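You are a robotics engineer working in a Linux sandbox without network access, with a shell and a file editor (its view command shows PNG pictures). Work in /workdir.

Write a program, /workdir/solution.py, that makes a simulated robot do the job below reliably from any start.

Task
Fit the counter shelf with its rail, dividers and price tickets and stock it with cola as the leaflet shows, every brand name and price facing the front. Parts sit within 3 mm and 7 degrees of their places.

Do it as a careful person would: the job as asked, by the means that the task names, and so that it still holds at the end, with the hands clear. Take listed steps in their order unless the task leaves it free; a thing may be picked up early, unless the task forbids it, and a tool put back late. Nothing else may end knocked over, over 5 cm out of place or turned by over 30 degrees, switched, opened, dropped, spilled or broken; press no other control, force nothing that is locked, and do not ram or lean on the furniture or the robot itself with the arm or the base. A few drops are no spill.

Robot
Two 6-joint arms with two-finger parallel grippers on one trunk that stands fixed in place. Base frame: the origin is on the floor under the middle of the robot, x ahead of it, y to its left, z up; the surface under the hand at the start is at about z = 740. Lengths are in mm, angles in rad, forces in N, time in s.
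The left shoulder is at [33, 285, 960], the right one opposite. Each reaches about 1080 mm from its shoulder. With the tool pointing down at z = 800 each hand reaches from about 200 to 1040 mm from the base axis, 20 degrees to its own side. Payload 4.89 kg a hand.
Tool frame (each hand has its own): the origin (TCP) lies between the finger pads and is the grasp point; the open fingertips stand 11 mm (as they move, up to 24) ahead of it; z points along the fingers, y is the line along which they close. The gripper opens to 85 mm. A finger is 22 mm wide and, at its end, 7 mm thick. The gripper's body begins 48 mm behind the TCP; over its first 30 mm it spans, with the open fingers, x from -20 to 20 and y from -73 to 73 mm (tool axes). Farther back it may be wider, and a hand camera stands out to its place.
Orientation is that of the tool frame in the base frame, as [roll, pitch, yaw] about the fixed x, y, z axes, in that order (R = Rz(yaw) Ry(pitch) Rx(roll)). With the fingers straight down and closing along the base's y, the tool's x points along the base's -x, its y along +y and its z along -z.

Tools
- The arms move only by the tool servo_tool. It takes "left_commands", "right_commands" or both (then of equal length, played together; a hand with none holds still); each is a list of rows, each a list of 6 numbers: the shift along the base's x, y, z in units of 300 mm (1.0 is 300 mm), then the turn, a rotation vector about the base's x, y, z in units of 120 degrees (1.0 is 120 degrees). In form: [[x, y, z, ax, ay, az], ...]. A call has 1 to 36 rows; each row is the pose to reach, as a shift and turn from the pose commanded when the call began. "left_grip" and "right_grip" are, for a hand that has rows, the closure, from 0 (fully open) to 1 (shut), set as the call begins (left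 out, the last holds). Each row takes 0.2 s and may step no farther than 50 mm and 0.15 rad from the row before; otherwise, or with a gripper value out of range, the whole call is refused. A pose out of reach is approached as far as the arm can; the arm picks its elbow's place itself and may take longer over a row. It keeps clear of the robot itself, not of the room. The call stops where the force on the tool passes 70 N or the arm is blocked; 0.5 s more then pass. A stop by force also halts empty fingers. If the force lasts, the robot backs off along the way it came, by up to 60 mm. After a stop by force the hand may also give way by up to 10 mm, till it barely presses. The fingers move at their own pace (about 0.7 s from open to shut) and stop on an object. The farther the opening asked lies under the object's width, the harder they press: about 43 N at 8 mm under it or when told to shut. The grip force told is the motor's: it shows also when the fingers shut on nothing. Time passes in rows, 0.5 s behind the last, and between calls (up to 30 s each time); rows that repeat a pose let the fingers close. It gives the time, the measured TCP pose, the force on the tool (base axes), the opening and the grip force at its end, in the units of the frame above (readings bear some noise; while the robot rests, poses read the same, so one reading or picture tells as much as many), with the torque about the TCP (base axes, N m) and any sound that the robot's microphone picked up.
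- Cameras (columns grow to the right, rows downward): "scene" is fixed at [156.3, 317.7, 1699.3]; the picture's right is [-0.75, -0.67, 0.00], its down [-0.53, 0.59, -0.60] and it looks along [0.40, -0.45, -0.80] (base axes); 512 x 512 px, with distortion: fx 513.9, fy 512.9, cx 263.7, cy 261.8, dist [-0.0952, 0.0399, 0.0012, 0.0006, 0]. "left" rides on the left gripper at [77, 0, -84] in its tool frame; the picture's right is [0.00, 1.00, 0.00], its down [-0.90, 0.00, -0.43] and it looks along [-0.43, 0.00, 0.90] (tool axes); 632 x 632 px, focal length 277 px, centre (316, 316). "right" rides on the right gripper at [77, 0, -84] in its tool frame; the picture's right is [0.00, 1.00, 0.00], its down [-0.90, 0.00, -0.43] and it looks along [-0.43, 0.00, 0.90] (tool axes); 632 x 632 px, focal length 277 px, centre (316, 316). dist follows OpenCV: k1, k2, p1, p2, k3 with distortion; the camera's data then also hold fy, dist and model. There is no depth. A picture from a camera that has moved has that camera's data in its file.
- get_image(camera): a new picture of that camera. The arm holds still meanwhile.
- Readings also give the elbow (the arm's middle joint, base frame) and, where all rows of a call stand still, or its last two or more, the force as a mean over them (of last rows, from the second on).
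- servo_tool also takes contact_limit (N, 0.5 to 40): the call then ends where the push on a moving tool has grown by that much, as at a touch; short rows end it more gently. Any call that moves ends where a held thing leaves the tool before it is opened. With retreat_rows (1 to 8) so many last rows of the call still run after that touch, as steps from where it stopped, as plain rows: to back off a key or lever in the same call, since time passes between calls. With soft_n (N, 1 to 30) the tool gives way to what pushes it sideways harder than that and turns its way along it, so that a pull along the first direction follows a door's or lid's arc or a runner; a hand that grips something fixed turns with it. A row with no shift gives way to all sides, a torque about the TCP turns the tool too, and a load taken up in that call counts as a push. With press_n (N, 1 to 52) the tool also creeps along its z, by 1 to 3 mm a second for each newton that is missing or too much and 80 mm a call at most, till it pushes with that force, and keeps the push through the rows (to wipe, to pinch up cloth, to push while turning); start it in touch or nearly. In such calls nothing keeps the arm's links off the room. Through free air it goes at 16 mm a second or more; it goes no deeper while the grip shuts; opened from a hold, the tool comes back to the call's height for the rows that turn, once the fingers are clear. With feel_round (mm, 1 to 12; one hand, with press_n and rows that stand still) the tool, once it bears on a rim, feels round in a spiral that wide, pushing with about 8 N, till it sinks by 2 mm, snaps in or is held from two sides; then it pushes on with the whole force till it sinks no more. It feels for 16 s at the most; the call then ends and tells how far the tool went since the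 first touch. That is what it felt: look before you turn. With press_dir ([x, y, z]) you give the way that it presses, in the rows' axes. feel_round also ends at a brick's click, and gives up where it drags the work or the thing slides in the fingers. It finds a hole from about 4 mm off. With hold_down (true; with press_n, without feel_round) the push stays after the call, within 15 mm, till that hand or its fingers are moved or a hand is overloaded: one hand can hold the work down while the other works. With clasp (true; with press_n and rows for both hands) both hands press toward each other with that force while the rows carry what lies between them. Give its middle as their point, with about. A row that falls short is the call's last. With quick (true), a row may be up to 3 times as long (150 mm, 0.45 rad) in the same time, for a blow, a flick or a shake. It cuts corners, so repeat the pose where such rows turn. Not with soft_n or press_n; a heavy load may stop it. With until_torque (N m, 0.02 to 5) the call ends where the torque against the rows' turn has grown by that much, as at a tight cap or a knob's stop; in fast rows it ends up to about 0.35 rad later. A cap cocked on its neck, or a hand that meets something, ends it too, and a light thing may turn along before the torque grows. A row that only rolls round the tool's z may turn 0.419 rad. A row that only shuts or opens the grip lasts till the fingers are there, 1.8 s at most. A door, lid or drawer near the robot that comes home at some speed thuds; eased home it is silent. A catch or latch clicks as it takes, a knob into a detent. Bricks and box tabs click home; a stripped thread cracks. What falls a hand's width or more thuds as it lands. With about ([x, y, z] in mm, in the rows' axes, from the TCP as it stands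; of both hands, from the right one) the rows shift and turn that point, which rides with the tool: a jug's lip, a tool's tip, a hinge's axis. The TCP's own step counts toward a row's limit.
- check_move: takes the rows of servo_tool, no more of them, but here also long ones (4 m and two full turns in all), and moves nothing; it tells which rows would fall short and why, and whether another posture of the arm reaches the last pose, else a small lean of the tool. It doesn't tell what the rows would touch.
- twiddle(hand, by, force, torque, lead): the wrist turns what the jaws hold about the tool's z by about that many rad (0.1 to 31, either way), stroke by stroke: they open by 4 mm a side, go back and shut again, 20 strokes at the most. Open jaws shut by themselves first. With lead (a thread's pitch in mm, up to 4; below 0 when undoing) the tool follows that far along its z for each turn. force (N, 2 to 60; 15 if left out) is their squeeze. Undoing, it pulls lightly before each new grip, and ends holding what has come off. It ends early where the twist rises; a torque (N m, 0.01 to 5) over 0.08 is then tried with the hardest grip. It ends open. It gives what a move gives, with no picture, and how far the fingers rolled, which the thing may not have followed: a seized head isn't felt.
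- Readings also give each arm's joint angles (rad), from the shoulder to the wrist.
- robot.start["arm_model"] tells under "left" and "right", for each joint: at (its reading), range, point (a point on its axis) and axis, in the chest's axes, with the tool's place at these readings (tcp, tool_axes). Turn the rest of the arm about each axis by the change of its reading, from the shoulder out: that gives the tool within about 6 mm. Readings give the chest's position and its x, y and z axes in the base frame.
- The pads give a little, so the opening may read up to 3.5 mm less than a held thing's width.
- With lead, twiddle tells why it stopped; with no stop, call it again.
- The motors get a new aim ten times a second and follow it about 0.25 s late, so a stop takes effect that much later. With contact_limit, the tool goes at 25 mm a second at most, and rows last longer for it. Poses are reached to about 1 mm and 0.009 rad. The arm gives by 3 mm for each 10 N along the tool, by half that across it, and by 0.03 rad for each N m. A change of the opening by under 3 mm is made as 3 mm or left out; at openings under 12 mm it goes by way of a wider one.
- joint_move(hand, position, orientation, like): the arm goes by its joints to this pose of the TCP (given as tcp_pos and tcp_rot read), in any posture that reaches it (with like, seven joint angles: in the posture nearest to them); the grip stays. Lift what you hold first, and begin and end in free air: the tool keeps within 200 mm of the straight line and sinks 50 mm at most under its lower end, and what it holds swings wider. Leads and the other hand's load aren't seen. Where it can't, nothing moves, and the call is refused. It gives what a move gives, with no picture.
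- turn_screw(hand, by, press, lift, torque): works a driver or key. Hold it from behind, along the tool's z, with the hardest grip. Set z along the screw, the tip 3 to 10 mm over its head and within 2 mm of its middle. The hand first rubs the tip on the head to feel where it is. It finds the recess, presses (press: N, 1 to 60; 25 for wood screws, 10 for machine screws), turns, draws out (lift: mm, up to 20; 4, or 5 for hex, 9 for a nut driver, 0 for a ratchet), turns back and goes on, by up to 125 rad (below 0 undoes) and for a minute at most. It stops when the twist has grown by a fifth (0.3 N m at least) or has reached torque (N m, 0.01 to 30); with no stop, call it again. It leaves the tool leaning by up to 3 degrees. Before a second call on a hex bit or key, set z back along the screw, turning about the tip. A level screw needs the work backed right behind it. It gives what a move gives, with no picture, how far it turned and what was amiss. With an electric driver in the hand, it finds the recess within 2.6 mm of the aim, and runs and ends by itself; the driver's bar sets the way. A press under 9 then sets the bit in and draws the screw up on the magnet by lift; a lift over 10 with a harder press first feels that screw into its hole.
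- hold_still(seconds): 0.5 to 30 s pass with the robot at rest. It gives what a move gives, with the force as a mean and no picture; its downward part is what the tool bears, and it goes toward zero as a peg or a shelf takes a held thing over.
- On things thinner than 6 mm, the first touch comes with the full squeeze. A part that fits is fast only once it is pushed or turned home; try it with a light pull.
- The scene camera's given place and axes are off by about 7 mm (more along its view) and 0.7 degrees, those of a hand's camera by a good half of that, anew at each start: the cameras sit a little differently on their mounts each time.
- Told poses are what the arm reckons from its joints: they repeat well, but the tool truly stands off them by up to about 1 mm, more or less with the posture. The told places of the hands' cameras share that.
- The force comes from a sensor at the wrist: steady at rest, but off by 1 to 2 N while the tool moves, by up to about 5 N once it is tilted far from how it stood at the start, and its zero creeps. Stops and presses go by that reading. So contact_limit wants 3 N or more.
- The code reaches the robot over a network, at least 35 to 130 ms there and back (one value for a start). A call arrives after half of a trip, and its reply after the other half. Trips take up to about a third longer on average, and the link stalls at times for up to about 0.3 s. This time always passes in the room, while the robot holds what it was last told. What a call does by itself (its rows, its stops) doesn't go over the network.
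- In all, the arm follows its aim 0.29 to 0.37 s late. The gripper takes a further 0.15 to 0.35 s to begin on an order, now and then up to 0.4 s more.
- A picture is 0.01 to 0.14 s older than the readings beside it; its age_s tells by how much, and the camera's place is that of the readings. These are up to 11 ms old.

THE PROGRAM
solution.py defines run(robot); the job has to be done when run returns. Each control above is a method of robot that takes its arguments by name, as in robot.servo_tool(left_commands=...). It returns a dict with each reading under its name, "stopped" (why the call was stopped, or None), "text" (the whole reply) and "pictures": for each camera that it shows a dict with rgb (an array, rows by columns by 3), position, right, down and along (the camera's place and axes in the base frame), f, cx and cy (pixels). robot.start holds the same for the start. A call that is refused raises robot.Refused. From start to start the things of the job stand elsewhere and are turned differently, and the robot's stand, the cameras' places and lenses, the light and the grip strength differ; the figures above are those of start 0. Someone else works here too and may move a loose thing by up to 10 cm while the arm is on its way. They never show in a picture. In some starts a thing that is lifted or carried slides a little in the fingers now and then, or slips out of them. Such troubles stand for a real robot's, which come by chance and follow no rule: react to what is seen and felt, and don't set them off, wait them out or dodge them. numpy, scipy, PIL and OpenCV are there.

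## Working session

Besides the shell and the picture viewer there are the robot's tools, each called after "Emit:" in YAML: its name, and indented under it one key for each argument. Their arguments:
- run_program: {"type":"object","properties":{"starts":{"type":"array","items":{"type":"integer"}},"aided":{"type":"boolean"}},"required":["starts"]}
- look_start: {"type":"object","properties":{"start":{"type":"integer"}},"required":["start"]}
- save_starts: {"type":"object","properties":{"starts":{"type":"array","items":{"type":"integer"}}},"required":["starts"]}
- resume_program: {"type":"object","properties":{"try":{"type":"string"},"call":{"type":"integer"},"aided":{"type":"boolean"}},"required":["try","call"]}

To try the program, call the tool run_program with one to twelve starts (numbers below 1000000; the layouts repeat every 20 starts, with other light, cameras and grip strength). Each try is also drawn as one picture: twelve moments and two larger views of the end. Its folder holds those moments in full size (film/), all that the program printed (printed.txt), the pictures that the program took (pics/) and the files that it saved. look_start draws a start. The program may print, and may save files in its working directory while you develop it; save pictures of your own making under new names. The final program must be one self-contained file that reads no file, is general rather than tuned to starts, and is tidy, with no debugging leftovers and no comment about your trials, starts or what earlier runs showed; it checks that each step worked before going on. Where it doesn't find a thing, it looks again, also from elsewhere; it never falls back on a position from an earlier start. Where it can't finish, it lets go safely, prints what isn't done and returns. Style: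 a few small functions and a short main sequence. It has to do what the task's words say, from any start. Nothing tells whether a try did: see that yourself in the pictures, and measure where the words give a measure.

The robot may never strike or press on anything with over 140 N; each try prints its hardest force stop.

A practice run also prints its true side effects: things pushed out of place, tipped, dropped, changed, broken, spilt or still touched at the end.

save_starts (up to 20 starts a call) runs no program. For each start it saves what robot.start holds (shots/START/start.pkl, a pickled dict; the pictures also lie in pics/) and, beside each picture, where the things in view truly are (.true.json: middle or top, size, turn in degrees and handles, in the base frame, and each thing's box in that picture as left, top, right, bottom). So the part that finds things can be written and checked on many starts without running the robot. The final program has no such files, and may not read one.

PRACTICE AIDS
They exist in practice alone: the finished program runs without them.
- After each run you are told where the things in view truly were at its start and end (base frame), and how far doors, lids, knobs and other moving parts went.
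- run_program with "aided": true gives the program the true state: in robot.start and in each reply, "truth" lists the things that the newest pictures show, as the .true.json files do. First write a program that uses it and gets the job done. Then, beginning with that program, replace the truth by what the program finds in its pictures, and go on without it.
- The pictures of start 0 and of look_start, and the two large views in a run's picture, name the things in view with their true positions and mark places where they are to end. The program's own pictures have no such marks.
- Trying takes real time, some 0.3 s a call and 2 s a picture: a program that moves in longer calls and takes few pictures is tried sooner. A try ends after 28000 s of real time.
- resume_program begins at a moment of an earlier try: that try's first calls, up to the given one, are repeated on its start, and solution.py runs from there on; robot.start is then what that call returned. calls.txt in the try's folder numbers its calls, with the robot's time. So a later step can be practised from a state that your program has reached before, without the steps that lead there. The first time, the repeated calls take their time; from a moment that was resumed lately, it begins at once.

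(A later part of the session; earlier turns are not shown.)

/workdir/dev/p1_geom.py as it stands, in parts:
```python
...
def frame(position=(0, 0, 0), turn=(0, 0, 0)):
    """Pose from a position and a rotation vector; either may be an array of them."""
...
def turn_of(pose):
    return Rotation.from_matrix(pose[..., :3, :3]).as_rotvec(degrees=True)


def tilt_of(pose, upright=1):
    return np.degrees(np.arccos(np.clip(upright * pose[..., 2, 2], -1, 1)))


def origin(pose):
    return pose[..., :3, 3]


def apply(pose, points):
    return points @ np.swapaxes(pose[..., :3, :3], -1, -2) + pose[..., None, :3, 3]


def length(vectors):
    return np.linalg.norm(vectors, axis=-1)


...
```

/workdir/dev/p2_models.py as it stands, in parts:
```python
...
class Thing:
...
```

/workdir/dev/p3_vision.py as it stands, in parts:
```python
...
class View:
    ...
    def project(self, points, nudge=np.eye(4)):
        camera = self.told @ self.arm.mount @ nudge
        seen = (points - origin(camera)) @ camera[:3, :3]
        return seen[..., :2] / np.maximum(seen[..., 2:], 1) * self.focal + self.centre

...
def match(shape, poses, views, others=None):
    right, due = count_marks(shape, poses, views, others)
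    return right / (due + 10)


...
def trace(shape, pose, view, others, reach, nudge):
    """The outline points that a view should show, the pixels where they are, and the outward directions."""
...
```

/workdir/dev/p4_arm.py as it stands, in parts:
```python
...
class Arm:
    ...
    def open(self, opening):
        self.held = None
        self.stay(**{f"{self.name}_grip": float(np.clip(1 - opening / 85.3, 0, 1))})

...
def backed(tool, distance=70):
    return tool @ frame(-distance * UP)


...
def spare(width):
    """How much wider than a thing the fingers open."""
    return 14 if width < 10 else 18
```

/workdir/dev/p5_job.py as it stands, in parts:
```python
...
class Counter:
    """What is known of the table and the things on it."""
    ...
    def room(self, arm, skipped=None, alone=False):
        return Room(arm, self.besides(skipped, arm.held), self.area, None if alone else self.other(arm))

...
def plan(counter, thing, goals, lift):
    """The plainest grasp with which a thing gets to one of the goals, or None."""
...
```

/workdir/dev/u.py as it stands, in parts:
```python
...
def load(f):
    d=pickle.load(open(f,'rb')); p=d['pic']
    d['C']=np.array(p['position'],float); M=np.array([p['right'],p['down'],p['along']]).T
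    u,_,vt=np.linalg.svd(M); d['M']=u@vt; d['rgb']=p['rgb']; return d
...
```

```bash
cd /workdir && cat dev/p5_job.py
```

```text
# ---------------------------------------------------------------- the job

Move = namedtuple("Move", "arm thing grasp goal")
CAMERA = np.array([77.0, 0, -84])


def misfit(thing, goal):
    """How far a thing is from a goal pose, as a share of what is allowed."""
    gaps = inv(goal @ thing.kind.symmetries) @ thing.pose
    return max(length(origin(gaps[0])) / 3, length(turn_of(gaps)).min() / 7 if thing.front_known else 1)


class Counter:
    """What is known of the table and the things on it."""

    def __init__(self, robot):
        self.robot, self.arms = robot, [Arm(robot, "left"), Arm(robot, "right")]
        self.area = np.array([[200.0, -750], [1150, 650]])
        self.shelf, self.fixtures, self.things, self.views = None, [], [], []

    def other(self, arm):
        return self.arms[arm is self.arms[0]]

    def besides(self, *skipped):
        return [t for t in [self.shelf, *self.fixtures, *self.things] if t and t not in skipped]

    def room(self, arm, skipped=None, alone=False):
        return Room(arm, self.besides(skipped, arm.held), self.area, None if alone else self.other(arm))

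    def goal(self, place):
        return self.shelf.pose @ frame(place.position)

    def filled(self, place, share=0.7):
        return any(t.kind is place.kind and misfit(t, self.goal(place)) < share for t in self.things)

    def go(self, arm, end):
        """Takes a hand to a pose by a free way, if there is one."""
        load = apply(inv(arm.grasp.pose), arm.held.kind.load) if arm.held else None
        room = self.room(arm)
        way = room.allows(end[None], arm.opening, 3) and room.way(arm.aim, end, arm.opening, load)
        arm.follow(way or [])
        return bool(way)

    def park(self, arm):
        if not np.allclose(arm.aim, arm.rest, atol=3) and not self.go(arm, arm.rest):
            raise Trouble(f"the {arm.name} arm has no way back")

    def look(self, arm):
        picture = self.robot.get_image(camera=arm.name)["pictures"][arm.name]
        return View(picture, arm, arm.parts()[:1] + self.other(arm).parts())


def tour(counter, poses_for):
    """Pictures by each free hand from those of its poses that it gets to."""
    views = []
    for arm in counter.arms:
        if not arm.held:
            views += [counter.look(arm) for pose in poses_for(arm.side) if counter.go(arm, pose)]
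            counter.park(arm)
    return views


def over_table(side):
    return frame(np.array([(430, 330 * side, 1150), (560, 90 * side, 1150), (720, 340 * side, 1150)]) + RANDOM.uniform(-15, 15, 3)) @ DOWN


def over_shelf(shelf, side):
    return shelf.pose @ np.array([frame((-215, 60 * side, 260), (0, -20, 0)), frame((-60, 0, 280)),
                                  frame((-20, 50 * side, 280), (0, 0, 90)), frame((-20, 50 * side, 280), (0, 0, -90))]) @ DOWN


def find_fixture(counter, shape, views):
    """The pose of the shelf or the leaflet, which stand on the table and face the robot."""
    poses = search(shape, views, counter.besides(counter.shelf if shape is SHELF else None), counter.area + [[0, 0], [400, 0]], spin(RANDOM.uniform(-25, 25, 3000)))
    fits = [fit(shape, frame((TABLE - p[2, 3]) * UP) @ p, views, [], STANDING, 12) for p in poses]
    return max(fits, key=lambda f: f[1], default=(None, 0))


def survey(counter):
    """Looks the table over, sets the cameras right on the shelf, and finds every thing."""
    views = tour(counter, over_table)
    counter.area = table_area(views)
    if not (counter.shelf and fit(SHELF, counter.shelf.pose, views, counter.things, STANDING)[1] > 0.5):
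        pose, support = find_fixture(counter, SHELF, views)
        if support < 0.3:
            raise Trouble("the shelf is not in view")
        counter.shelf = Thing(SHELF, pose)
    views += tour(counter, lambda side: over_shelf(counter.shelf, side))
    for reach in (12, 4):
        arms = [] if counter.things else counter.arms
        counter.shelf.pose, support = fit(SHELF, counter.shelf.pose, views, counter.things, STANDING, reach, arms)
    if support < 0.5:
        raise Trouble("the shelf is not where it seemed")
    counter.views = views
    held = [arm.held for arm in counter.arms]
    counter.things = [t for t in counter.things if t in held or measure(counter, t, views)]
    for kind in (COLA_BOTTLE, COLA_CAN, RAIL, DIVIDER, YELLOW_TICKET, GREEN_TICKET):
        find_missing(counter, kind, views)
    find_surroundings(counter, views)


def find_surroundings(counter, views):
    counter.fixtures = [t for t in counter.fixtures if t.shape is RACK]
    rails = [t.pose for t in counter.things if t.kind is RAIL]
    if rails and not counter.fixtures:
        counter.fixtures.append(Thing(RACK, max(rails[0] @ FLIPS[:2], key=lambda p: p[0, 0]) @ frame((-36, 0, -20))))
    pose, support = find_fixture(counter, LEAFLET, views)
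    if support > 0.2:
        counter.fixtures.append(Thing(LEAFLET, pose))


def judge(counter, thing, pose, views):
    """Fits a thing from a rough pose; gives the pose and how well it agrees with the pictures."""
    others = counter.besides(thing)
    pose, support = fit(thing.shape, pose, views, others, LOOSE * [1, 1, 1, 1, 1, not thing.shape.round])
    return pose, support * match(thing.shape, pose, views, others)


def measure(counter, thing, views):
    """Measures a thing near its last pose; tells whether it is there."""
    pose, score = max((judge(counter, thing, p, views) for p in (thing.pose, *climb(thing.shape, thing.pose[None], views, False))),
                      key=lambda f: f[1])
    if score < 0.15:
        return False
    thing.pose = pose
    if thing.kind.label is not None:
        turn, lead = read_label(pose, thing.kind.label, views, counter.besides(thing))
        thing.front_known = lead > 5 or thing.front_known
        thing.pose = pose @ spin(turn * (lead > 5))
    return True


def overlaps(thing, others):
    inside = apply(thing.pose, thing.kind.load * (1 - np.minimum(1, 8 / thing.shape.half)))
    return any(within(apply(inv(t.pose), inside)[:, None], t.shape.low - 1, t.shape.high + 1).any(-1).mean() > 0.2 for t in others)


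def find_missing(counter, kind, views):
    """Searches for the things of a kind that are not known: standing ones first, then fallen ones."""
    wanted = sum(place.kind is kind for place in PLACES)
    for tilts in ([0], [0, 90, 90, 90, 70, 45, 20]):
        missing = wanted - sum(t.kind is kind for t in counter.things)
        if not missing:
            return
        turns = spin(RANDOM.uniform(0, 360, 4000)) @ spin(RANDOM.choice(tilts, 4000), Y if kind is not DIVIDER else X)
        found = [Thing(kind.shape, p, kind) for p in search(kind.shape, views, counter.besides(), counter.area, turns, any(tilts))]
        fits = [(*judge(counter, t, t.pose, views), t) for t in found]
        for thing_pose, score, thing in sorted(fits, key=lambda f: -f[1]):
            thing.pose = thing_pose
            if missing and score > 0.15 and not overlaps(thing, counter.things) and measure(counter, thing, views):
                counter.things.append(thing)
                missing -= 1


def viewpoints(counter, arm, thing, front):
    """Hand poses from which a thing shows well, the best first; front is the side that matters most."""
    bearing, tilt, distance = np.array(list(product(range(0, 360, 15), (30, 15), (210, 280)))).T
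    poses = frame(origin(thing.pose)) @ spin(bearing) @ spin(-tilt, Y) @ DOWN @ frame(np.c_[0.5 * distance - 20, 0 * tilt, -distance])
    poses = poses[arm.posture(poses).reached]
    marks, others = thing.shape.marks, counter.besides(thing) + counter.other(arm).parts()

    def worth(pose):
        eye = apply(pose, CAMERA[None])[0]
        shown = facing(eye, thing.pose, marks.point, marks.normal).clip(0) * ~hidden(eye, apply(thing.pose, marks.point), others)
        sight = eye - origin(thing.pose)
        return shown.sum() * (2 + unit(sight) @ front) / np.sqrt(length(sight))

    return sorted(poses, key=worth, reverse=True)


def watch(counter, arm, thing, front=-X):
    """A picture of a thing by a free hand, from the best place that it gets to."""
    if arm.opening < 80:
        arm.open(85)
    room = counter.room(arm)
    for pose in islice((p for p in viewpoints(counter, arm, thing, front) if room.allows(p[None], 85, 20)), 6):
        if counter.go(arm, pose):
            return [counter.look(arm)]
    return []


def plan(counter, thing, goals, lift):
    """The plainest grasp with which a thing gets to one of the goals, or None."""
    options = []
    holders = [arm for arm in counter.arms if arm.held is thing]
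    for arm in holders or counter.arms:
        grasps = Grasps(*(np.array([v]) for v in arm.grasp)) if holders else thing.kind.grasps
        picks, puts = thing.pose @ grasps.pose, goals[:, None] @ grasps.pose
        start, end = arm.posture(picks), arm.posture(puts)
        lever = length((grasps.pinch @ thing.pose[:3, :3].T)[:, :2])
        cost = (grasps.cost + tilt_of(picks, -1) + tilt_of(puts, -1) + 10 * abs(puts[..., 0, 1]) * thing.shape.round + 4 * puts[..., 0, 0]
                + 0.02 * (abs(start.roll) + abs(end.roll)) + 0.02 * length(origin(picks) - arm.base)
                + 0.03 * length(origin(puts) - arm.base) + RANDOM.uniform(0, 2, puts.shape[:2]))
        room = counter.room(arm, thing, alone=True)
        options += [(cost[g, k], room, select(grasps, k), goals[g], (arm, k))
                    for g, k in np.argwhere(start.reached & end.reached & (lever < 65))]
    blocked, ways_tried = set(), 0
    for _, room, grasp, goal, key in sorted(options, key=lambda option: option[0]):
        margin = 3 if thing.shape.round else 0
        if key in blocked or not (holders or room.allows_grip(thing.pose @ grasp.pose, grasp.width, margin)):
            blocked.add(key)
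        elif room.allows_grip(goal @ grasp.pose, grasp.width, margin):
            if room.way(thing.pose @ grasp.pose, over(goal, lift) @ grasp.pose, grasp.width, apply(inv(grasp.pose), thing.kind.load)):
                return Move(room.arm, thing, grasp, goal)
            ways_tried += 1
            if ways_tried > 12:
                break
    return None


def over(goal, lift):
    """Where a thing waits to be measured before it goes down to a goal."""
    return frame((-12, 0, lift)) @ goal


def notice_changes(counter, view):
    """Raises Trouble if a picture shows that a thing on the table has gone from its spot."""
    for thing in counter.things:
        if not any(thing is arm.held for arm in counter.arms) and length(origin(thing.pose - counter.shelf.pose)[:2]) > 150:
            right, due = count_marks(thing.shape, thing.pose, [view], counter.besides(thing))
            if due > 50 and right < 0.3 * due:
                raise Trouble(f"a {thing.kind.name} has moved")


def take(counter, move):
    """Grips a thing, checking on the way in that it is still there."""
    arm, thing, grasp, _ = move
    counter.park(counter.other(arm))
    arm.open(grasp.width + spare(grasp.width))
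    tool = thing.pose @ grasp.pose
    if not counter.go(arm, backed(tool)):
        raise Trouble(f"no way to the {thing.kind.name}")
    view = counter.look(arm)
    notice_changes(counter, view)
    before = thing.pose
    pose, support = fit(thing.shape, before, [view], counter.besides(thing), STANDING * [0.3, 0.3, 1, 1, 1, 0.2 * (not thing.shape.round)], 12)
    if support < 0.25:
        raise Trouble(f"the {thing.kind.name} has moved")
    thing.pose = pose
    tool = pose @ grasp.pose
    arm.move(backed(tool, 45))
    if arm.creep(tool) > 2:
        raise Trouble(f"the fingers met something at the {thing.kind.name}")
    arm.close(thing, grasp)


def slide_in(arm, goal, wall, lean, height):
    """Lowers a plate between two walls: it feels for one, levels out there and backs off a little."""
    half = arm.held.shape.half
    axis, corner = np.cross(wall, UP), half @ abs(wall) * wall - half[2] * UP
    arm.move(frame(height * UP - 3 * wall + origin(goal), -lean * axis) @ frame(-origin(goal)) @ goal @ arm.grasp.pose, 5)
    arm.feel(wall)
    corner = corner + origin(arm.held.pose)
    arm.move(frame(corner - (1.5 if lean else 1) * wall, lean * axis) @ frame(-corner) @ arm.aim, 2)


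def deliver(counter, move, in_shelf):
    """Carries the held thing over its goal, measures it in the hand, and sets it down."""
    arm, thing, _, goal = move
    kind, helper = thing.kind, counter.other(arm)
    if not counter.go(arm, over(goal, kind.lift if in_shelf else 25) @ arm.grasp.pose):
        raise Trouble(f"no way for the {kind.name}")
    views = watch(counter, helper, thing) + [counter.look(arm)]
    if in_shelf:
        goal = locate_shelf(counter, views) @ goal
    if not measure(counter, thing, views):
        raise Trouble(f"the {kind.name} does not show in the hand")
    arm.grasp = arm.grasp._replace(pose=inv(thing.pose) @ arm.pose)
    if not counter.room(arm).allows_grip(goal @ arm.grasp.pose, arm.grasp.width, -1):
        raise Trouble(f"the {kind.name} sits wrongly in the hand")
    if in_shelf and kind is RAIL:
        slide_in(arm, goal, counter.shelf.pose[:3, 1], 2.5, 41.5)
    elif in_shelf and kind is DIVIDER:
        slide_in(arm, goal, counter.shelf.pose[:3, 0], 0, 54)
    else:
        arm.move(raised(goal @ arm.grasp.pose, arm.aim[2, 3]), 15)
    seat = frame((goal[2, 3] - thing.pose[2, 3] - 3) * UP) @ arm.aim
    if arm.creep(seat) > 6:
        arm.move(frame(30 * UP) @ arm.aim, 10)
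        raise Trouble(f"the {kind.name} does not go down")
    arm.open(arm.opening + spare(arm.opening))
    arm.move(backed(arm.aim), 20)
    views = [counter.look(helper), counter.look(arm)]
    counter.park(helper)
    if in_shelf:
        locate_shelf(counter, views)
    if not measure(counter, thing, views):
        raise Trouble(f"the {kind.name} is not where it was put")


def locate_shelf(counter, views):
    """Measures the shelf anew and gives the shift since the last time."""
    before = counter.shelf.pose
    counter.shelf.pose, support = fit(SHELF, before, views, counter.things, STANDING * 0.3)
    if support < 0.4:
        counter.shelf.pose = before
        raise Trouble("the shelf has moved")
    return counter.shelf.pose @ inv(before)


def free_spots(counter, thing):
    """Upright poses for a thing on bare parts of the table within easy reach."""
    low, high = counter.area
    grid = np.array(list(product(np.arange(low[0] + 80, 750, 30), np.arange(low[1] + 150, high[1] - 150, 30), [TABLE + 15])))
    gaps = counter.room(counter.arms[0], thing).tree.query(grid)[0].clip(0, 140)
    best = grid[np.argsort(0.2 * length(grid - origin(thing.pose)) - gaps)[:12]]
    return (frame(best + (thing.shape.half[2] - 15) * UP)[:, None] @ spin(np.arange(0, 360, 30))).reshape(-1, 4, 4)


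def advance(counter, place):
    """Brings a thing to a place, or at least to where it can be gripped for that."""
    goal = counter.goal(place)
    things = [arm.held for arm in counter.arms if arm.held] or sorted(
        (t for t in counter.things if t.kind is place.kind
         and not any(p is not place and length(origin(counter.goal(p) - t.pose)) < 10 for p in PLACES)),
        key=lambda t: length(origin(t.pose - goal)))
    if not things:
        raise Trouble(f"no {place.kind.name} in view")
    for in_shelf, thing in product((True, False), things):
        if not thing.front_known:
            examine(counter, thing)
        move = plan(counter, thing, goal @ thing.kind.symmetries, thing.kind.lift) if in_shelf else plan(counter, thing, free_spots(counter, thing), 25)
        if move:
            if not move.arm.held:
                take(counter, move)
            return deliver(counter, move, in_shelf)
    raise Trouble(f"no {place.kind.name} can be gripped")


def examine(counter, thing):
    """Looks at a thing from several sides."""
    arm = counter.arms[int(thing.pose[1, 3] < 0)]
    counter.park(counter.other(arm))
    views = [view for side in spin([180, 60, -60])[:, :3, 0] for view in watch(counter, arm, thing, 1.9 * side)]
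    if not (views and measure(counter, thing, views)):
        raise Trouble(f"the {thing.kind.name} has moved")


def withdraw(counter):
    for arm in counter.arms:
        if not arm.held:
            if arm.aim[2, 3] < 1000:
                arm.open(min(85, arm.opening + 16))
                arm.move(backed(arm.aim, 50), 15)
    for arm in counter.arms:
        if not arm.held:
            counter.park(arm)
            arm.open(85)


def run(robot):
    counter = Counter(robot)
    troubled = True
    for place in PLACES:
        for attempt in range(6):
            try:
                if troubled:
                    withdraw(counter)
                    survey(counter)
                    troubled = False
                if counter.filled(place):
                    break
                advance(counter, place)
            except Trouble as trouble:
                print(trouble)
                troubled = True
    withdraw(counter)
```

```bash
cd /workdir && cat dev/off.py; cat dev/aided2.py; ls dev runs
```

```text
import sys,glob,pickle,time,os
sys.path.insert(0,'dev')
exec(''.join(open(f).read() for f in sorted(glob.glob('/workdir/dev/p[1-3]_*.py'))))
class A:
    def __init__(s): s.mount=np.eye(4); s.white=None
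class T:
    def __init__(s,shape,pose,name=''): s.shape,s.pose,s.name=shape,pose,name
def toolpose(r,h): return frame(r[h+'_tcp_pos'],Rotation.from_euler('xyz',r[h+'_tcp_rot']).as_rotvec(degrees=True))
def ldv(f,arms):
    d=pickle.load(open(f,'rb')); r=d['rep']
    v=View(d['pic'],arms[d['hand']],[(gripper(round(r[h+'_grip_width'])),toolpose(r,h)) for h in ('left','right')]); v.truth=d['truth']; v.rep=r; v.raw=d['pic']['rgb']; v.hand=d['hand']; return v
def kind(t):
    for k in ('counter','rail','divider','yellow','green','can','bottle','leaflet','slotted'):
        if k in t['name']: return k
def tpose(t):
    k=kind(t); return frame(np.array(t['centre'])-(50*UP if k=='counter' else 0),UP*(t['yaw']+(0 if k=='divider' else 90)))
def truths(views):
    o=[]
    for v in views:
        for t in v.truth:
            if not any(u['name']==t['name'] and length(np.subtract(u['centre'],t['centre']))<10 for u in o): o.append(t)
    return o
RUNS=['runs/010_start3']+[f'runs/011_start{i}' for i in range(4,12)]
def draw(v,items,others=(),z=1.):
    im=cv2.resize(v.raw,None,fx=z,fy=z,interpolation=cv2.INTER_CUBIC)
    for shape,pose in items:
        e,out=outline(shape,pose,v,[o for o in others if o.pose is not pose]); px=v.project(apply(pose,e.point))
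        if len(px):
            off=find_edges(v,e.colour,px,out,2)
            for p,o in zip(px,off): cv2.circle(im,tuple(((p+.5)*z*8-4).astype(int)),int(5*min(z,2)),(0,255,0) if abs(o)<1 else (255,0,0),-1,cv2.LINE_AA,3)
    return im
def calarms(run):
    c=pickle.load(open('dev/cal.pkl','rb'))[run]; arms=dict(left=A(),right=A())
    for h in arms: arms[h].mount,arms[h].white=c[h]
    return arms
def things(TT): return [T(SHELF if kind(t)=='counter' else SHAPES[kind(t)],tpose(t),kind(t)) for t in TT if kind(t) in SHAPES or kind(t)=='counter']
def crop(v,th,W,size=380):
    px=v.project(apply(th.pose,th.shape.skin)); lo,hi=px.min(0),px.max(0); r=(hi-lo).max()/2+8; c=(lo+hi)/2; z=size/2/r
    im=draw(v,[(th.shape,th.pose)],W,z); return cv2.getRectSubPix(im,(size,size),tuple(map(float,c*z)))[::-1,::-1,::-1]
def mont(ims,n,f='pics/a.png'):
    ims=list(ims)
    while len(ims)%n: ims.append(ims[0]*0)
    cv2.imwrite(f,np.vstack([np.hstack(ims[i:i+n]) for i in range(0,len(ims),n)]))
import numpy as np, cv2, pickle
from scipy.spatial.transform import Rotation as Rot
def Rz(a): return Rot.from_euler('z',a,degrees=True).as_matrix()
def Ry(a): return Rot.from_euler('y',a,degrees=True).as_matrix()
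def Rx(a): return Rot.from_euler('x',a,degrees=True).as_matrix()
def log(*a): print(*a,file=open('log.txt','a'))
DOWN=np.diag([-1.,1,-1])
def wrap(a): return (a+180)%360-180
class Arm:
    def __init__(s,robot,name):
        s.r=robot; s.n=name; s.last=robot.start; s.p,s.R=s.pos(),s.rot(); s.base=np.array([60,420 if name=='left' else -420]); s.k=0
    def pos(s): return np.array(s.last[s.n+'_tcp_pos'],float)
    def rot(s): return Rot.from_euler('xyz',s.last[s.n+'_tcp_rot']).as_matrix()
    def w(s): return s.last[s.n+'_grip_width']
    def F(s): return np.array(s.last[s.n+'_contact_force'])
    def T(s): return np.array(s.last[s.n+'_torque'])
    def go(s,p,R=None,w=None,step=45,hold=0,**kw):
        p=np.array(p,float); R=s.R if R is None else R
        d=p-s.p; v=Rot.from_matrix(R@s.R.T).as_rotvec()
        y0,y1=[np.arctan2(-M[1,1]*0-M[0,1],M[1,1]) for M in (s.R,R)]
        if abs(y1-y0)>3: 
            s.go(s.p+d/2,Rz(np.degrees(y0+y1)/2)@DOWN,w,step); return s.go(p,R,None,step)
        n=int(min(36-hold,max(1,np.ceil(np.linalg.norm(d)/step),np.ceil(np.linalg.norm(v)/0.14))))
        rows=[list(d*k/n/300)+list(v*k/n/(2*np.pi/3)) for k in range(1,n+1)]; rows+=[rows[-1]]*hold
        a={s.n+'_commands':[[float(x) for x in r] for r in rows]}
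        if w is not None: a[s.n+'_grip']=float(np.clip(1-w/85.3,0,1))
        s.last=rep=s.r.servo_tool(**a,**kw); s.p,s.R=p,R
        if rep['stopped'] or np.linalg.norm(s.pos()-p)>4: log('STOP',rep['stopped'],rep['text'].split('\n')[-1][:200]); s.p=s.pos()
        if np.linalg.norm(Rot.from_matrix(s.rot()@R.T).as_rotvec())>0.04: s.R=s.rot()
        log(s.n,p.round(1),s.pos(),'F',s.F(),'T',s.T(),'w',s.w(),'t',rep['clock'])
    def snap(s,tag,**kw):
        rep=s.r.get_image(camera=s.n); s.k+=1; s.last=dict(s.last,truth=rep['truth'])
        pickle.dump(dict(pic=rep['pictures'][s.n],hand=s.n,truth=rep.get('truth'),rep={k:v for k,v in s.last.items() if k not in('pictures','text','truth')},**kw),open(f'{s.n}{s.k:03d}_{tag}.pkl','wb'))
    def reach(s,p): return np.linalg.norm(np.array(p[:2])-s.base)<np.hypot(np.sqrt(max(0,812**2-(p[2]-718)**2))+100,127)
def near(A,name,p):
    ts=[t for t in A.last.get('truth',[]) if name in t['name']]
    return min(ts,key=lambda t:np.linalg.norm(np.array(t['centre'])-p)) if ts else None
def inhand(A,name,tag):
    t=near(A,name,A.pos())
    if t is None: log('HAND',name,tag,None); return None
    rel=A.rot().T@(np.array(t['centre'])-A.pos()); ty=np.degrees(np.arctan2(*A.rot()[1::-1,0]))
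    log('HAND',name,tag,' '.join('%.1f'%v for v in [*rel,wrap(t['yaw']-ty),t['tilt'],A.w(),A.last['clock'],t['foot_top_z'][0]]))
    return t
class Lost(Exception): pass
def check(A,name,tag):
    t=inhand(A,name,tag)
    if A.w()<2 or 'left the' in str(A.last['stopped']):
        log('LOST',A.last['text'].split('\n')[-3:]); A.last=A.r.hold_still(seconds=3); A.go([*A.p[:2],max(A.p[2],1050)],w=85); A.snap('lost'); A.last=A.r.get_image(camera='scene')
        log('LOST',[t for t in A.last['truth'] if t['tilt']>5]); raise Lost
    return t
def pick(A,name,p0,yaw,dz,w,wclose=0):
    A.go([*p0[:2],A.p[2]],Rz(yaw)@DOWN,w=w)
    A.go([p0[0],p0[1],p0[2]+dz+70]); A.snap('pre_'+name)
    t=near(A,name,p0); c=np.array(t['centre'])
    if np.linalg.norm(c-p0)>3: log('MOVED',name,p0,t); A.go([c[0],c[1],A.p[2]])
    A.go(c+[0,0,dz+35],step=15); t=near(A,name,c)
    if np.linalg.norm(np.array(t['centre'])-c)>3: log('MOVED LATE',name,c,t); c=np.array(t['centre']); A.go([c[0],c[1],A.p[2]])
    A.go(c+[0,0,dz],step=15); t=near(A,name,c)
    if np.linalg.norm(np.array(t['centre'])-c)>3: log('MOVED LATER',name,c,t)
    A.go(A.p,w=wclose,hold=3); inhand(A,name,'gripped')
def carry(A,name,pts,R):
    for i,p in enumerate(pts):
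        A.go(p,R if i else None,step=30); t=check(A,name,f'way{i}')
    return t
def touch(A,d,n=8):
    A.go(A.p,hold=2); F0=A.F(); d=np.array(d,float)
    for k in range(n):
        A.go(A.p+d,hold=2)
        if (F0-A.F())@d>2: log('TOUCH',k,A.F()-F0); return
    log('NOTOUCH')
def finish(A,name,target,w,z):
    t=check(A,name,'low')
    goal=A.p+[0,0,target[2]-t['centre'][2]-3]
    for k in range(3):
        A.go([*A.p[:2],goal[2]],step=2,contact_limit=6)
        if A.p[2]<goal[2]+5: break
    inhand(A,name,'in')
    A.go(A.p,w=w,hold=3); A.go([*A.p[:2],z],step=25); A.snap('post_'+name); log('PLACED',name,target,near(A,name,target))
def run(robot):
    L=Arm(robot,'left'); R=Arm(robot,'right'); T=[]
    def add(rep):
        for t in rep['truth']:
            if not any(u['name']==t['name'] and np.linalg.norm(np.subtract(u['centre'],t['centre']))<10 for u in T): T.append(t)
    add(robot.start)
    def all_(n): return [t for t in T if n in t['name']]
    S=np.array(all_('counter')[0]['centre']); S[2]=740
    for A,sg in ((L,1),(R,-1)):
        for x in (450,720): A.go([x,sg*330,1150]); A.snap('survey'); add(A.last)
        A.go([500,sg*450,1120])
    for A,sg in ((L,1),(R,-1)):
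        for yaw in (0,90,-90): A.go(S+[-60,0,280],Rz(yaw)@DOWN); A.snap('cal')
        if A is L: A.go([500,sg*450,1120],DOWN)
    try: job(L,R,S,all_)
    except Lost: pass
def job(L,R,S,all_):
    t=all_('rail')[0]; tg=S+[-44.8,0,52.5]
    pick(R,'rail',np.array(t['centre']),t['yaw'],26,20)
    t=carry(R,'rail',[[*R.p[:2],872],[*tg[:2],872]],Rz(-90)@DOWN); R.snap('held_rail')
    L.go(S+[-220,60,260],Ry(-20)@DOWN); L.snap('obs_rail'); R.go(R.p); t=check(R,'rail','obs')
    off=R.p-t['centre']; c=tg+[0,-3,41.5]
    R.go(c+Rx(-2.5)@off,Rx(-2.5)@R.R,step=3); touch(R,[0,1,0]); corner=R.p+[0,171,-50]
    R.go(corner+Rx(2.5)@(R.p-corner)+[0,-1.5,0],Rx(2.5)@R.R,step=1,hold=2); finish(R,'rail',tg,18,880); L.snap('obs_post')
    L.go([L.p[0],450,1100],DOWN)
    for t,y in zip(all_('divider'),(86,0,-86)):
        tg=S+[20.4,y,60]
        pick(R,'divider',np.array(t['centre']),t['yaw'],21,18)
        t=carry(R,'divider',[[*R.p[:2],875],[tg[0]-10,tg[1],875]],DOWN); R.snap('held_divider')
        L.go(tg+[-50,230,230],Rz(-60)@Ry(-15)@DOWN); L.snap('obs_divider'); R.go(R.p); t=check(R,'divider','obs')
        R.go(tg+[-3,0,54]+R.p-t['centre'],step=5); touch(R,[1,0,0]); R.go(R.p-[1,0,0]); finish(R,'divider',tg,18,900)
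        L.go([500,450,1100],DOWN)
    todo={'can':all_('can'),'bottle':all_('bottle')}; placed=[]
    def clear(a,b,me):
        P=a[:2]+np.linspace(0,1,50)[:,None]*(b[:2]-a[:2])
        return max([850]+[u['foot_top_z'][1]+10 for u in todo['can']+todo['bottle']+placed if u is not me and np.linalg.norm(P-u['centre'][:2],axis=1).min()<66])
    for x in (50.5,-9.5):
        for A,name,ys,h,dz,w in ((R,'can',(-43,-129),67,42,75),(L,'bottle',(43,129),98,100,55)):
            for y in ys:
                tg=S+[x,y,30+h]; opts=[]
                for t in todo[name]:
                    c=np.array(t['centre'])
                    for via in (tg,tg-[70,0,0],tg-[140,0,0]):
                        z=max(clear(c,via,t),clear(via,tg,t))+h+dz
                        if A.reach([*c[:2],z]) and A.reach([*tg[:2],z]): opts.append((z+np.linalg.norm(via-tg)/100,len(opts),t,via))
                if not opts: log('SKIP'); continue
                z,_,t,via=min(opts); todo[name].remove(t); a=wrap(t['yaw']+90); b=np.clip(a,-140,140)
                A.go([*A.p[:2],1020]); pick(A,name,np.array(t['centre']),b,dz,w)
                t=carry(A,name,[[*A.p[:2],z],[*via[:2],z],[*tg[:2],z]],Rz(b-a)@DOWN); A.snap('held_'+name)
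                A.go(tg+[0,0,25]+A.p-t['centre'],Rz(wrap(-90-t['yaw']))@A.R,step=15); finish(A,name,tg,A.w()+16,1020)
                placed.append(dict(centre=tg,foot_top_z=[770,770+2*h]))
            A.go([500,A.base[1],1100],DOWN)
    for n,y in (('yellow',86),('green',-86)):
        t=all_(n)[0]; tg=S+[-79.5,y,31]
        R.go([t['centre'][0]-50,t['centre'][1],1020]); R.go(R.p-[0,0,100])
        pick(R,n,np.array(t['centre']),t['yaw']+90,20,72,53)
        t=carry(R,n,[[*R.p[:2],830],[*tg[:2],830]],DOWN); R.snap('held_'+n)
        R.go(tg+[0,0,20]+R.p-t['centre'],step=10); finish(R,n,tg,70,860); R.go(R.p+[-60,0,160])
    R.go([S[0]-150,S[1],1050],Ry(-10)@DOWN); R.snap('end')
dev:
aided2.py
base.py
base2.py
cal.pkl
cls.py
col.py
ev.py
fitshelf.py
grip.py
mont.py
mp.py
off.py
p1_geom.py
p2_models.py
p3_vision.py
p4_arm.py
p5_job.py
t1.py
t2.py
t3.py
t4.py
t5.py
t6.py
t7.py
tex_bottle.npy
tex_can.npy
u.py

runs:
002_start2
003_start0
004_start0
005_start7
006_start0
007_start0
008_start0
008_start1
008_start2
008_start3
009_start3
009_start4
009_start5
009_start6
009_start7
009_start8
010_start3
011_start10
011_start11
011_start4
011_start5
011_start6
011_start7
011_start8
011_start9
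```

View /workdir/start0/pics/000_scene.png

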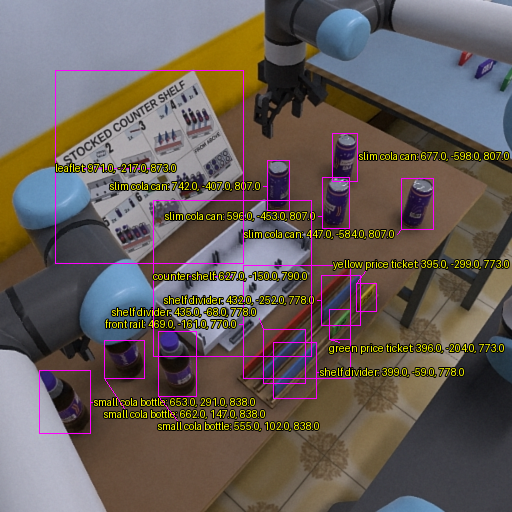

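```bash
cd /workdir && head -c 2500 all.txt; ls shots/0 shots/0/pics; python -c "
import json;d=json.load(open('shots/0/pics/000_scene.true.json'));print(json.dumps(d)[:2500])"; ls runs/011_start4 | head -20; cat runs/011_start4/calls.txt | head -5; cat dev/mp.py
```

```text
--- 0 [565.6, 181.8, 1048.9] [692.8, -356.3, 1056.5] [-3.14, 0.0, -3.14] [ 156.3  317.7 1699.3] [-0.2, 0.0, 960.0]
   counter shelf [627.0, -150.0, 790.0] [352.0, 178.0, 100.0] -90.0
   front rail [469.0, -161.0, 770.0] [342.0, 5.0, 45.0] -91.0
   green price ticket [396.0, -204.0, 773.0] [56.0, 5.0, 50.0] -91.0
   leaflet [971.0, -217.0, 873.0] [420.0, 193.0, 265.0] -87.0
   shelf divider [399.0, -59.0, 778.0] [123.0, 4.0, 60.0] -91.0
   shelf divider [432.0, -252.0, 778.0] [123.0, 4.0, 60.0] -91.0
   shelf divider [435.0, -68.0, 778.0] [123.0, 4.0, 60.0] -91.0
   slim cola can [447.0, -584.0, 807.0] [53.0, 53.0, 134.0] -39.0
   slim cola can [596.0, -453.0, 807.0] [53.0, 53.0, 134.0] 164.0
   slim cola can [677.0, -598.0, 807.0] [53.0, 53.0, 134.0] -122.0
   slim cola can [742.0, -407.0, 807.0] [53.0, 53.0, 134.0] 18.0
   small cola bottle [555.0, 102.0, 838.0] [55.0, 55.0, 196.0] 8.0
   small cola bottle [653.0, 291.0, 838.0] [55.0, 55.0, 196.0] -5.0
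   small cola bottle [662.0, 147.0, 838.0] [55.0, 55.0, 196.0] 72.0
   small cola bottle [830.0, 90.0, 838.0] [55.0, 55.0, 196.0] -47.0
   yellow price ticket [395.0, -299.0, 773.0] [56.0, 5.0, 50.0] -91.0
--- 1 [635.7, 327.0, 1025.5] [554.0, -85.1, 1024.3] [3.141, 0.0, 3.141] [   90.2 -1094.   1547.1] [-0.1, -0.1, 959.9]
   counter shelf [527.0, 0.0, 790.0] [352.0, 178.0, 100.0] -90.0
   front rail [376.0, 28.0, 770.0] [342.0, 5.0, 45.0] -92.0
   green price ticket [302.0, -14.0, 773.0] [56.0, 5.0, 50.0] -92.0
   shelf divider [308.0, 131.0, 778.0] [123.0, 4.0, 60.0] -92.0
   shelf divider [337.0, -62.0, 778.0] [123.0, 4.0, 60.0] -92.0
   shelf divider [344.0, 122.0, 778.0] [123.0, 4.0, 60.0] -92.0
   slim cola can [340.0, -280.0, 807.0] [53.0, 53.0, 134.0] 17.0
   slim cola can [485.0, -419.0, 807.0] [53.0, 53.0, 134.0] -102.0
   slim cola can [614.0, -279.0, 807.0] [53.0, 53.0, 134.0] 41.0
   slim cola can [639.0, -394.0, 807.0] [53.0, 53.0, 134.0] 44.0
   slotted block [340.0, 30.0, 750.0] [360.0, 96.0, 20.0] -92.0
   small cola bottle [519.0, 263.0, 838.0] [55.0, 55.0, 196.0] -75.0
   small cola bottle [602.0, 386.0, 838.0] [55.0, 55.0, 196.0] 4.0
   small cola bottle [682.0, 313.0, 838.0] [55.0, 55.0, 196.0] 76.0
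   small cola bottle [694.0, 151.0, 838.0] [55.0, 55.0, 196.0] 142.0
   yellow price ticket [299.0, -109.0, 773.0] [56.0, 5.0, 50.0] -92.0
--- 2 [638.8, 280.4, 1094.7] [579.9, -323.2, 1039.3] [-3.141, 0.0, -3.14] [ 316.6   52.9 1823.4] [-0.1, -0.1, 959.8]
   counter shelf [677.0, -100.0, 790.shots/0:
pics
start.pkl

shots/0/pics:
000_left.json
000_left.png
000_left.true.json
000_right.json
000_right.png
000_right.true.json
000_scene.json
000_scene.png
000_scene.true.json
{"time_s": 0.0, "things": [{"name": "front rail", "centre": [469.0, -161.0, 770.0], "size": [342.0, 5.0, 45.0], "yaw": -91.0, "tilt": 0, "foot_top_z": [748.0, 793.0], "box": [243, 265, 350, 378]}, {"name": "shelf divider", "centre": [435.0, -68.0, 778.0], "size": [123.0, 4.0, 60.0], "yaw": -91.0, "tilt": 0, "foot_top_z": [748.0, 808.0], "box": [263, 329, 305, 383]}, {"name": "shelf divider", "centre": [432.0, -252.0, 778.0], "size": [123.0, 4.0, 60.0], "yaw": -91.0, "tilt": 0, "foot_top_z": [748.0, 808.0], "box": [321, 275, 360, 325]}, {"name": "shelf divider", "centre": [399.0, -59.0, 778.0], "size": [123.0, 4.0, 60.0], "yaw": -91.0, "tilt": 0, "foot_top_z": [748.0, 808.0], "box": [273, 342, 316, 398]}, {"name": "yellow price ticket", "centre": [395.0, -299.0, 773.0], "size": [56.0, 5.0, 50.0], "yaw": -91.0, "tilt": 0, "foot_top_z": [748.0, 798.0], "box": [356, 283, 376, 311]}, {"name": "green price ticket", "centre": [396.0, -204.0, 773.0], "size": [56.0, 5.0, 50.0], "yaw": -91.0, "tilt": 0, "foot_top_z": [748.0, 798.0], "box": [329, 309, 350, 339]}, {"name": "small cola bottle", "centre": [830.0, 90.0, 838.0], "size": [55.0, 55.0, 196.0], "yaw": -47.0, "tilt": 0, "foot_top_z": [740.0, 936.0]}, {"name": "small cola bottle", "centre": [653.0, 291.0, 838.0], "size": [55.0, 55.0, 196.0], "yaw": -5.0, "tilt":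 0, "foot_top_z": [740.0, 936.0], "box": [39, 370, 90, 433]}, {"name": "small cola bottle", "centre": [662.0, 147.0, 838.0], "size": [55.0, 55.0, 196.0], "yaw": 72.0, "tilt": 0, "foot_top_z": [740.0, 936.0], "box": [104, 340, 144, 378]}, {"name": "small cola bottle", "centre": [555.0, 102.0, 838.0], "size": [55.0, 55.0, 196.0], "yaw": 8.0, "tilt": 0, "foot_top_z": [740.0, 936.0], "box": [158, 331, 196, 396]}, {"name": "slim cola can", "centre": [596.0, -453.0, 807.0], "size": [53.0, 53.0, 134.0], "yaw": 164.0, "tilt": 0, "foot_top_z": [740.0, 874.0], "box": [322, 177, 349, 228]}, {"name": "slim cola can", "centre": [677.0, -598.0, 807.0], "size": [53.0, 53.0, 134.0], "yaw": -122.0, "tilt": 0, "foot_top_z": [740.0, 874.0], "box": [332, 133, 357, 181]}, {"name": "slim cola can", "centre": [742.0, -407.0, 807.0], "size": [53.0, 53.0, 134.0], "yaw": 18.0, "tilt": 0, "foot_top_z": [740.0, 874.0], "box": [267, 160, 289, 210]}, {"name": "slim cola can", "centre": [447.0, -584.0, 807.0], "size": [53.0, 53.0, 134.0], "yaw": -39.0, "tilt": 0, "foot_top_z": [740.0, 874.0], "box": [401, 178, 433, 229]}, {"name": "counter shelf", "centre": [627.0, -150.0, 790.0], "si
calls.txt
film
film.png
left001_survey.pkl
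left002_survey.pkl
left003_cal.pkl
left004_cal.pkl
left005_cal.pkl
left006_obs_rail.pkl
left007_obs_post.pkl
left008_obs_divider.pkl
left009_obs_divider.pkl
left010_obs_divider.pkl
left011_pre_bottle.pkl
left012_held_bottle.pkl
left013_post_bottle.pkl
left014_pre_bottle.pkl
left015_held_bottle.pkl
left016_post_bottle.pkl
left017_pre_bottle.pkl
1 1.6 s servo_tool
2 1.7 s get_image
3 3.7 s servo_tool
4 3.9 s get_image
5 6.0 s servo_tool
import sys,cv2,pickle,numpy as np
out=sys.argv[1]; ncol=int(sys.argv[2]); sc=float(sys.argv[3])
def ld(f):
    d=pickle.load(open(f,'rb')); d=d.get('pic',d); return d['rgb'][::-1,::-1,::-1]
ims=[ld(f) for f in sys.argv[4:]]
ims=[cv2.resize(i,None,fx=sc,fy=sc,interpolation=cv2.INTER_CUBIC if sc>1 else cv2.INTER_AREA) for i in ims]
while len(ims)%ncol: ims.append(ims[0]*0)
cv2.imwrite(out,np.vstack([np.hstack(ims[i:i+ncol]) for i in range(0,len(ims),ncol)]))
```

```bash
cd /workdir && cp solution.py dev/solution_aided.py && cat > dev/off.py <<'EOF'
import sys,glob,pickle,time,os,re
sys.path.insert(0,'/workdir/dev')
for _f in sorted(glob.glob('/workdir/dev/p[1-5]_*.py')): exec(compile(open(_f).read(),_f,'exec'))
KINDS=dict(rail=RAIL,divider=DIVIDER,yellow=YELLOW_TICKET,green=GREEN_TICKET,can=COLA_CAN,bottle=COLA_BOTTLE)
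def kind(t):
    for k in ('counter','rail','divider','yellow','green','can','bottle','leaflet','slotted'):
        if k in t['name']: return k
def tpose(t):
    k=kind(t); return frame(np.array(t['centre'])-(50*UP if k=='counter' else 0),UP*(t['yaw']+(0 if k=='divider' else 90)))
def layouts():
    out={}
    for l in open('/workdir/all.txt'):
        if l.startswith('---'): cur=out.setdefault(int(l.split()[1]),[]); continue
        m=re.match(r'\s+(.*?) (\[.*?\]) (\[.*?\]) (\S+)',l); cur.append(dict(name=m[1],centre=eval(m[2]),yaw=float(m[4])))
    return out
def show(p): return '%s r%s'%(origin(p).round(1),turn_of(p).round(1))
def draw(v,items,others=(),z=1.):
    im=cv2.resize(v.raw,None,fx=z,fy=z,interpolation=cv2.INTER_CUBIC)
    for shape,pose in items:
        pts,px,out=trace(shape,pose,v,[o for o in others if o.pose is not pose],2,np.eye(4)); p0=v.project(apply(pose,pts))
        for p,q in zip(p0,px): cv2.circle(im,tuple(((p+.5)*z*8-4).astype(int)),int(5*min(z,2)),(0,255,0) if length(p-q)<1 else (255,0,0),-1,cv2.LINE_AA,3)
    return im
def crop(v,th,W,size=380):
    px=v.project(apply(th.pose,th.shape.skin)); lo,hi=px.min(0),px.max(0); r=(hi-lo).max()/2+8; c=(lo+hi)/2; z=min(8,size/2/r)
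    im=draw(v,[(th.shape,th.pose)],W,z); return cv2.getRectSubPix(im,(size,size),tuple(map(float,c*z)))[::-1,::-1,::-1]
def mont(ims,n,f='/workdir/pics/a.png'):
    ims=list(ims)
    while len(ims)%n: ims.append(ims[0]*0)
    cv2.imwrite(f,np.vstack([np.hstack(ims[i:i+n]) for i in range(0,len(ims),n)]))
class Dummy:
    def __init__(s,n): s.start=pickle.load(open(f'/workdir/shots/{n}/start.pkl','rb'))
def world(n):
    c=Counter(Dummy(n))
    for a in c.arms: a.pose=a.aim=a.rest
    for t in layouts()[n]:
        k=kind(t)
        if k=='counter': c.shelf=Thing(SHELF,tpose(t))
        elif k in KINDS: c.things.append(Thing(KINDS[k].shape,tpose(t),KINDS[k])); c.things[-1].front_known=True
        elif k=='leaflet': c.fixtures.append(Thing(LEAFLET,tpose(t)@frame((-97,0,-133))))
    rail=[t.pose for t in c.things if t.kind is RAIL][0]
    c.fixtures.append(Thing(RACK,rail@frame((-36,0,-20))))
    c.area=origin(c.shelf.pose)[:2]+[[-267,-700],[490,700]]
    return c
EOF
cat > dev/t8.py <<'EOF'
import time; t0=time.time()
from off import *
print('import',time.time()-t0,{k:len(v.grasps.pose) for k,v in KINDS.items()})
for n in map(int,sys.argv[1:]):
    c=world(n); out=[]
    for place in PLACES:
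        goal=c.goal(place); t0=time.time()
        things=sorted((t for t in c.things if t.kind is place.kind and not any(length(origin(c.goal(p)-t.pose))<10 for p in PLACES)),key=lambda t:length(origin(t.pose-goal)))
        m=None
        for t in things:
            m=plan(c,t,goal@t.kind.symmetries,t.kind.lift)
            if m: break
        if not m: out.append(f'{place.kind.name}:NONE{[origin(t.pose).round() for t in things]}'); continue
        tool=m.thing.pose@m.grasp.pose
        w=c.room(m.arm).way(m.arm.rest,backed(tool),m.grasp.width+spare(m.grasp.width))
        out.append('%s:%s t%d/%d c%d%s %.1fs'%(place.kind.name[:3],m.arm.name[0],tilt_of(tool,-1),tilt_of(m.goal@m.grasp.pose,-1),m.grasp.cost,'' if w else ' NOWAY',time.time()-t0))
        m.thing.pose=m.goal
    print(n,' | '.join(out),flush=True)
EOF
python dev/t8.py 0 1
```

```text
import 0.7774782180786133 {'rail': 104, 'divider': 120, 'yellow': 104, 'green': 104, 'can': 864, 'bottle': 528}
0 rai:r t0/0 c0 0.8s | div:r t0/0 c0 2.3s | div:r t0/0 c0 2.1s | div:r t0/0 c0 2.3s | can:r t0/0 c0 3.6s | can:r t0/0 c0 0.3s | bot:r t0/0 c0 0.3s | bot:r t0/0 c0 0.4s | can:r t0/0 c0 0.8s | can:r t0/0 c0 0.2s | bot:l t0/0 c0 2.4s | bot:l t0/0 c0 0.1s | yel:r t0/0 c0 0.2s | gre:r t0/0 c0 0.2s
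1 rai:l t0/0 c0 0.3s | div:l t0/0 c0 2.5s | div:r t0/0 c0 2.7s | div:r t0/0 c0 3.0s | can:r t0/0 c0 1.0s | can:r t0/0 c0 0.7s | bot:l t0/0 c0 1.6s | bot:l t0/0 c0 0.1s | can:r t0/0 c0 0.3s | can:r t0/0 c0 0.2s | bot:l t0/0 c0 3.3s | bot:l t0/0 c0 0.1s | yel:l t0/0 c0 0.2s | gre:r t0/0 c0 0.2s
```

```bash
cd /workdir && (OMP_NUM_THREADS=1 python dev/t8.py 2 3 4 5 6 7 8 9 10 > /tmp/a.txt & OMP_NUM_THREADS=1 python dev/t8.py 11 12 13 14 15 16 17 18 19 > /tmp/b.txt; wait); cat /tmp/a.txt /tmp/b.txt | sed 's/ t0\/0 c0//g'
```

```text
import 0.6834704875946045 {'rail': 104, 'divider': 120, 'yellow': 104, 'green': 104, 'can': 864, 'bottle': 528}
2 rai:r 3.8s | div:l 2.3s | div:r 2.4s | div:r 2.9s | can:r 1.9s | can:r 0.3s | bot:l NOWAY 1.3s | bot:l 0.3s | can:r 0.3s | can:r 0.2s | bot:l 0.4s | bot:l 0.2s | yel:r 0.2s | gre:r 0.2s
3 rai:r 10.8s | div:r 2.5s | div:r 3.0s | div:r 2.3s | can:r 0.9s | can:r 0.2s | bot:l 1.6s | bot:l 0.5s | can:r 0.4s | can:r 0.2s | bot:l 0.3s | bot:l 0.2s | yel:r 1.3s | gre:r 0.2s
4 rai:l 0.2s | div:l 2.6s | div:l 2.7s | div:l 3.6s | can:l t15/15 c0 1.0s | can:r 0.2s | bot:l 0.3s | bot:l 0.8s | can:r 0.2s | can:r 0.7s | bot:l 0.4s | bot:l 0.1s | yel:l 0.2s | gre:r 0.2s
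5 rai:r 0.4s | div:l 2.7s | div:r 3.5s | div:r 3.3s | can:r 1.3s | can:r 0.3s | bot:r 2.0s | bot:l 5.6s | can:r 0.3s | can:r 1.6s | bot:l 2.1s | bot:l 0.3s | yel:r 0.2s | gre:r 0.3s
6 rai:r 0.3s | div:l 2.5s | div:r 3.8s | div:r 3.4s | can:r 0.3s | can:r 0.3s | bot:l 0.3s | bot:l 1.1s | can:r 0.3s | can:r 0.3s | bot:l 0.3s | bot:l 0.2s | yel:r 0.3s | gre:r 0.2s
7 rai:r 0.4s | div:l 3.2s | div:r 3.8s | div:r 3.5s | can:r 0.5s | can:r 0.4s | bot:l 0.4s | bot:l 0.8s | can:r 0.3s | can:r 0.3s | bot:l 0.5s | bot:l 0.1s | yel:r 0.3s | gre:r 0.3s
8 rai:l 0.3s | div:l 3.1s | div:l 3.1s | div:l 3.9s | can:r 1.5s | can:r 0.3s | bot:l 47.5s | bot:l t15/15 c0 0.7s | can:r 1.2s | can:r 0.3s | bot:l 0.3s | bot:l 0.2s | yel:l 0.2s | gre:r 0.2s
9 rai:r 0.3s | div:r 2.5s | div:r 3.0s | div:r 3.1s | can:r 1.3s | can:r 0.3s | bot:r 3.5s | bot:l 0.6s | can:r 3.8s | can:r 0.2s | bot:l 0.4s | bot:l 0.2s | yel:r 0.2s | gre:r 0.2s
10 rai:l 0.2s | div:l 2.8s | div:r 3.1s | div:r 3.4s | can:r 0.3s | can:r 0.3s | bot:l 0.6s | bot:l 0.5s | can:r 0.2s | can:r 0.2s | bot:l 0.4s | bot:l 0.2s | yel:r 0.2s | gre:r 0.2s
import 0.7056989669799805 {'rail': 104, 'divider': 120, 'yellow': 104, 'green': 104, 'can': 864, 'bottle': 528}
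11 rai:r 0.3s | div:l 2.8s | div:l 2.9s | div:r 2.3s | can:r 1.6s | can:r 0.4s | bot:l 0.9s | bot:l 0.1s | can:r 0.2s | can:r 0.3s | bot:l 2.0s | bot:l 0.3s | yel:r 1.2s | gre:r 0.2s
12 rai:r 5.1s | div:l 2.7s | div:r 3.8s | div:r 3.3s | can:r 0.9s | can:r 3.5s | bot:l 0.4s | bot:l 1.2s | can:r 0.4s | can:r 0.4s | bot:l 1.1s | bot:l 0.2s | yel:r 0.3s | gre:r 0.3s
13 rai:l 0.4s | div:l 2.8s | div:r 3.3s | div:r 3.3s | can:r 0.3s | can:r 1.7s | bot:l 6.7s | bot:l 0.3s | can:r 0.3s | can:r 0.3s | bot:l 1.8s | bot:l 0.2s | yel:r 0.3s | gre:r 0.3s
14 rai:r 0.3s | div:l 2.7s | div:r 2.7s | div:r 3.2s | can:r 0.7s | can:r 0.7s | bot:r 0.6s | bot:l 0.5s | can:r 0.4s | can:r 0.2s | bot:l 0.2s | bot:l 0.2s | yel:r 0.2s | gre:r 0.2s
15 rai:l 0.3s | div:l 2.4s | div:l 2.9s | div:l 3.7s | can:r 2.3s | can:r 0.3s | bot:l 0.7s | bot:l 0.9s | can:r 3.2s | can:r 0.2s | bot:l 0.4s | bot:l 0.2s | yel:l 0.3s | gre:r 0.3s
16 rai:r 0.3s | div:l 3.2s | div:r 3.5s | div:l 3.6s | can:r 0.9s | can:r 0.3s | bot:l 0.2s | bot:l t15/15 c0 NOWAY 0.9s | can:r 1.0s | can:r 0.3s | bot:l 0.2s | bot:l 0.1s | yel:r 0.2s | gre:r 0.2s
17 rai:r 0.3s | div:r 2.6s | div:r 2.8s | div:r 3.1s | can:r 1.2s | can:r 0.7s | bot:l t15/15 c0 0.9s | bot:l 0.2s | can:r 0.3s | can:r 0.3s | bot:l 0.3s | bot:l 0.1s | yel:r 0.2s | gre:r 0.2s
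18 rai:l 0.2s | div:l 2.4s | div:r 2.8s | div:r 2.9s | can:r 2.2s | can:r 1.3s | bot:l 1.2s | bot:l 0.9s | can:r 0.3s | can:r 0.2s | bot:l 0.4s | bot:l 0.1s | yel:r 0.2s | gre:r 0.2s
19 rai:l 4.9s | div:l 2.3s | div:l 3.2s | div:l 3.8s | can:r 0.3s | can:r 0.3s | bot:l 0.6s | bot:l 0.4s | can:r 0.3s | can:r 0.2s | bot:l 0.2s | bot:l 0.1s | yel:l 0.3s | gre:r 0.2s
```

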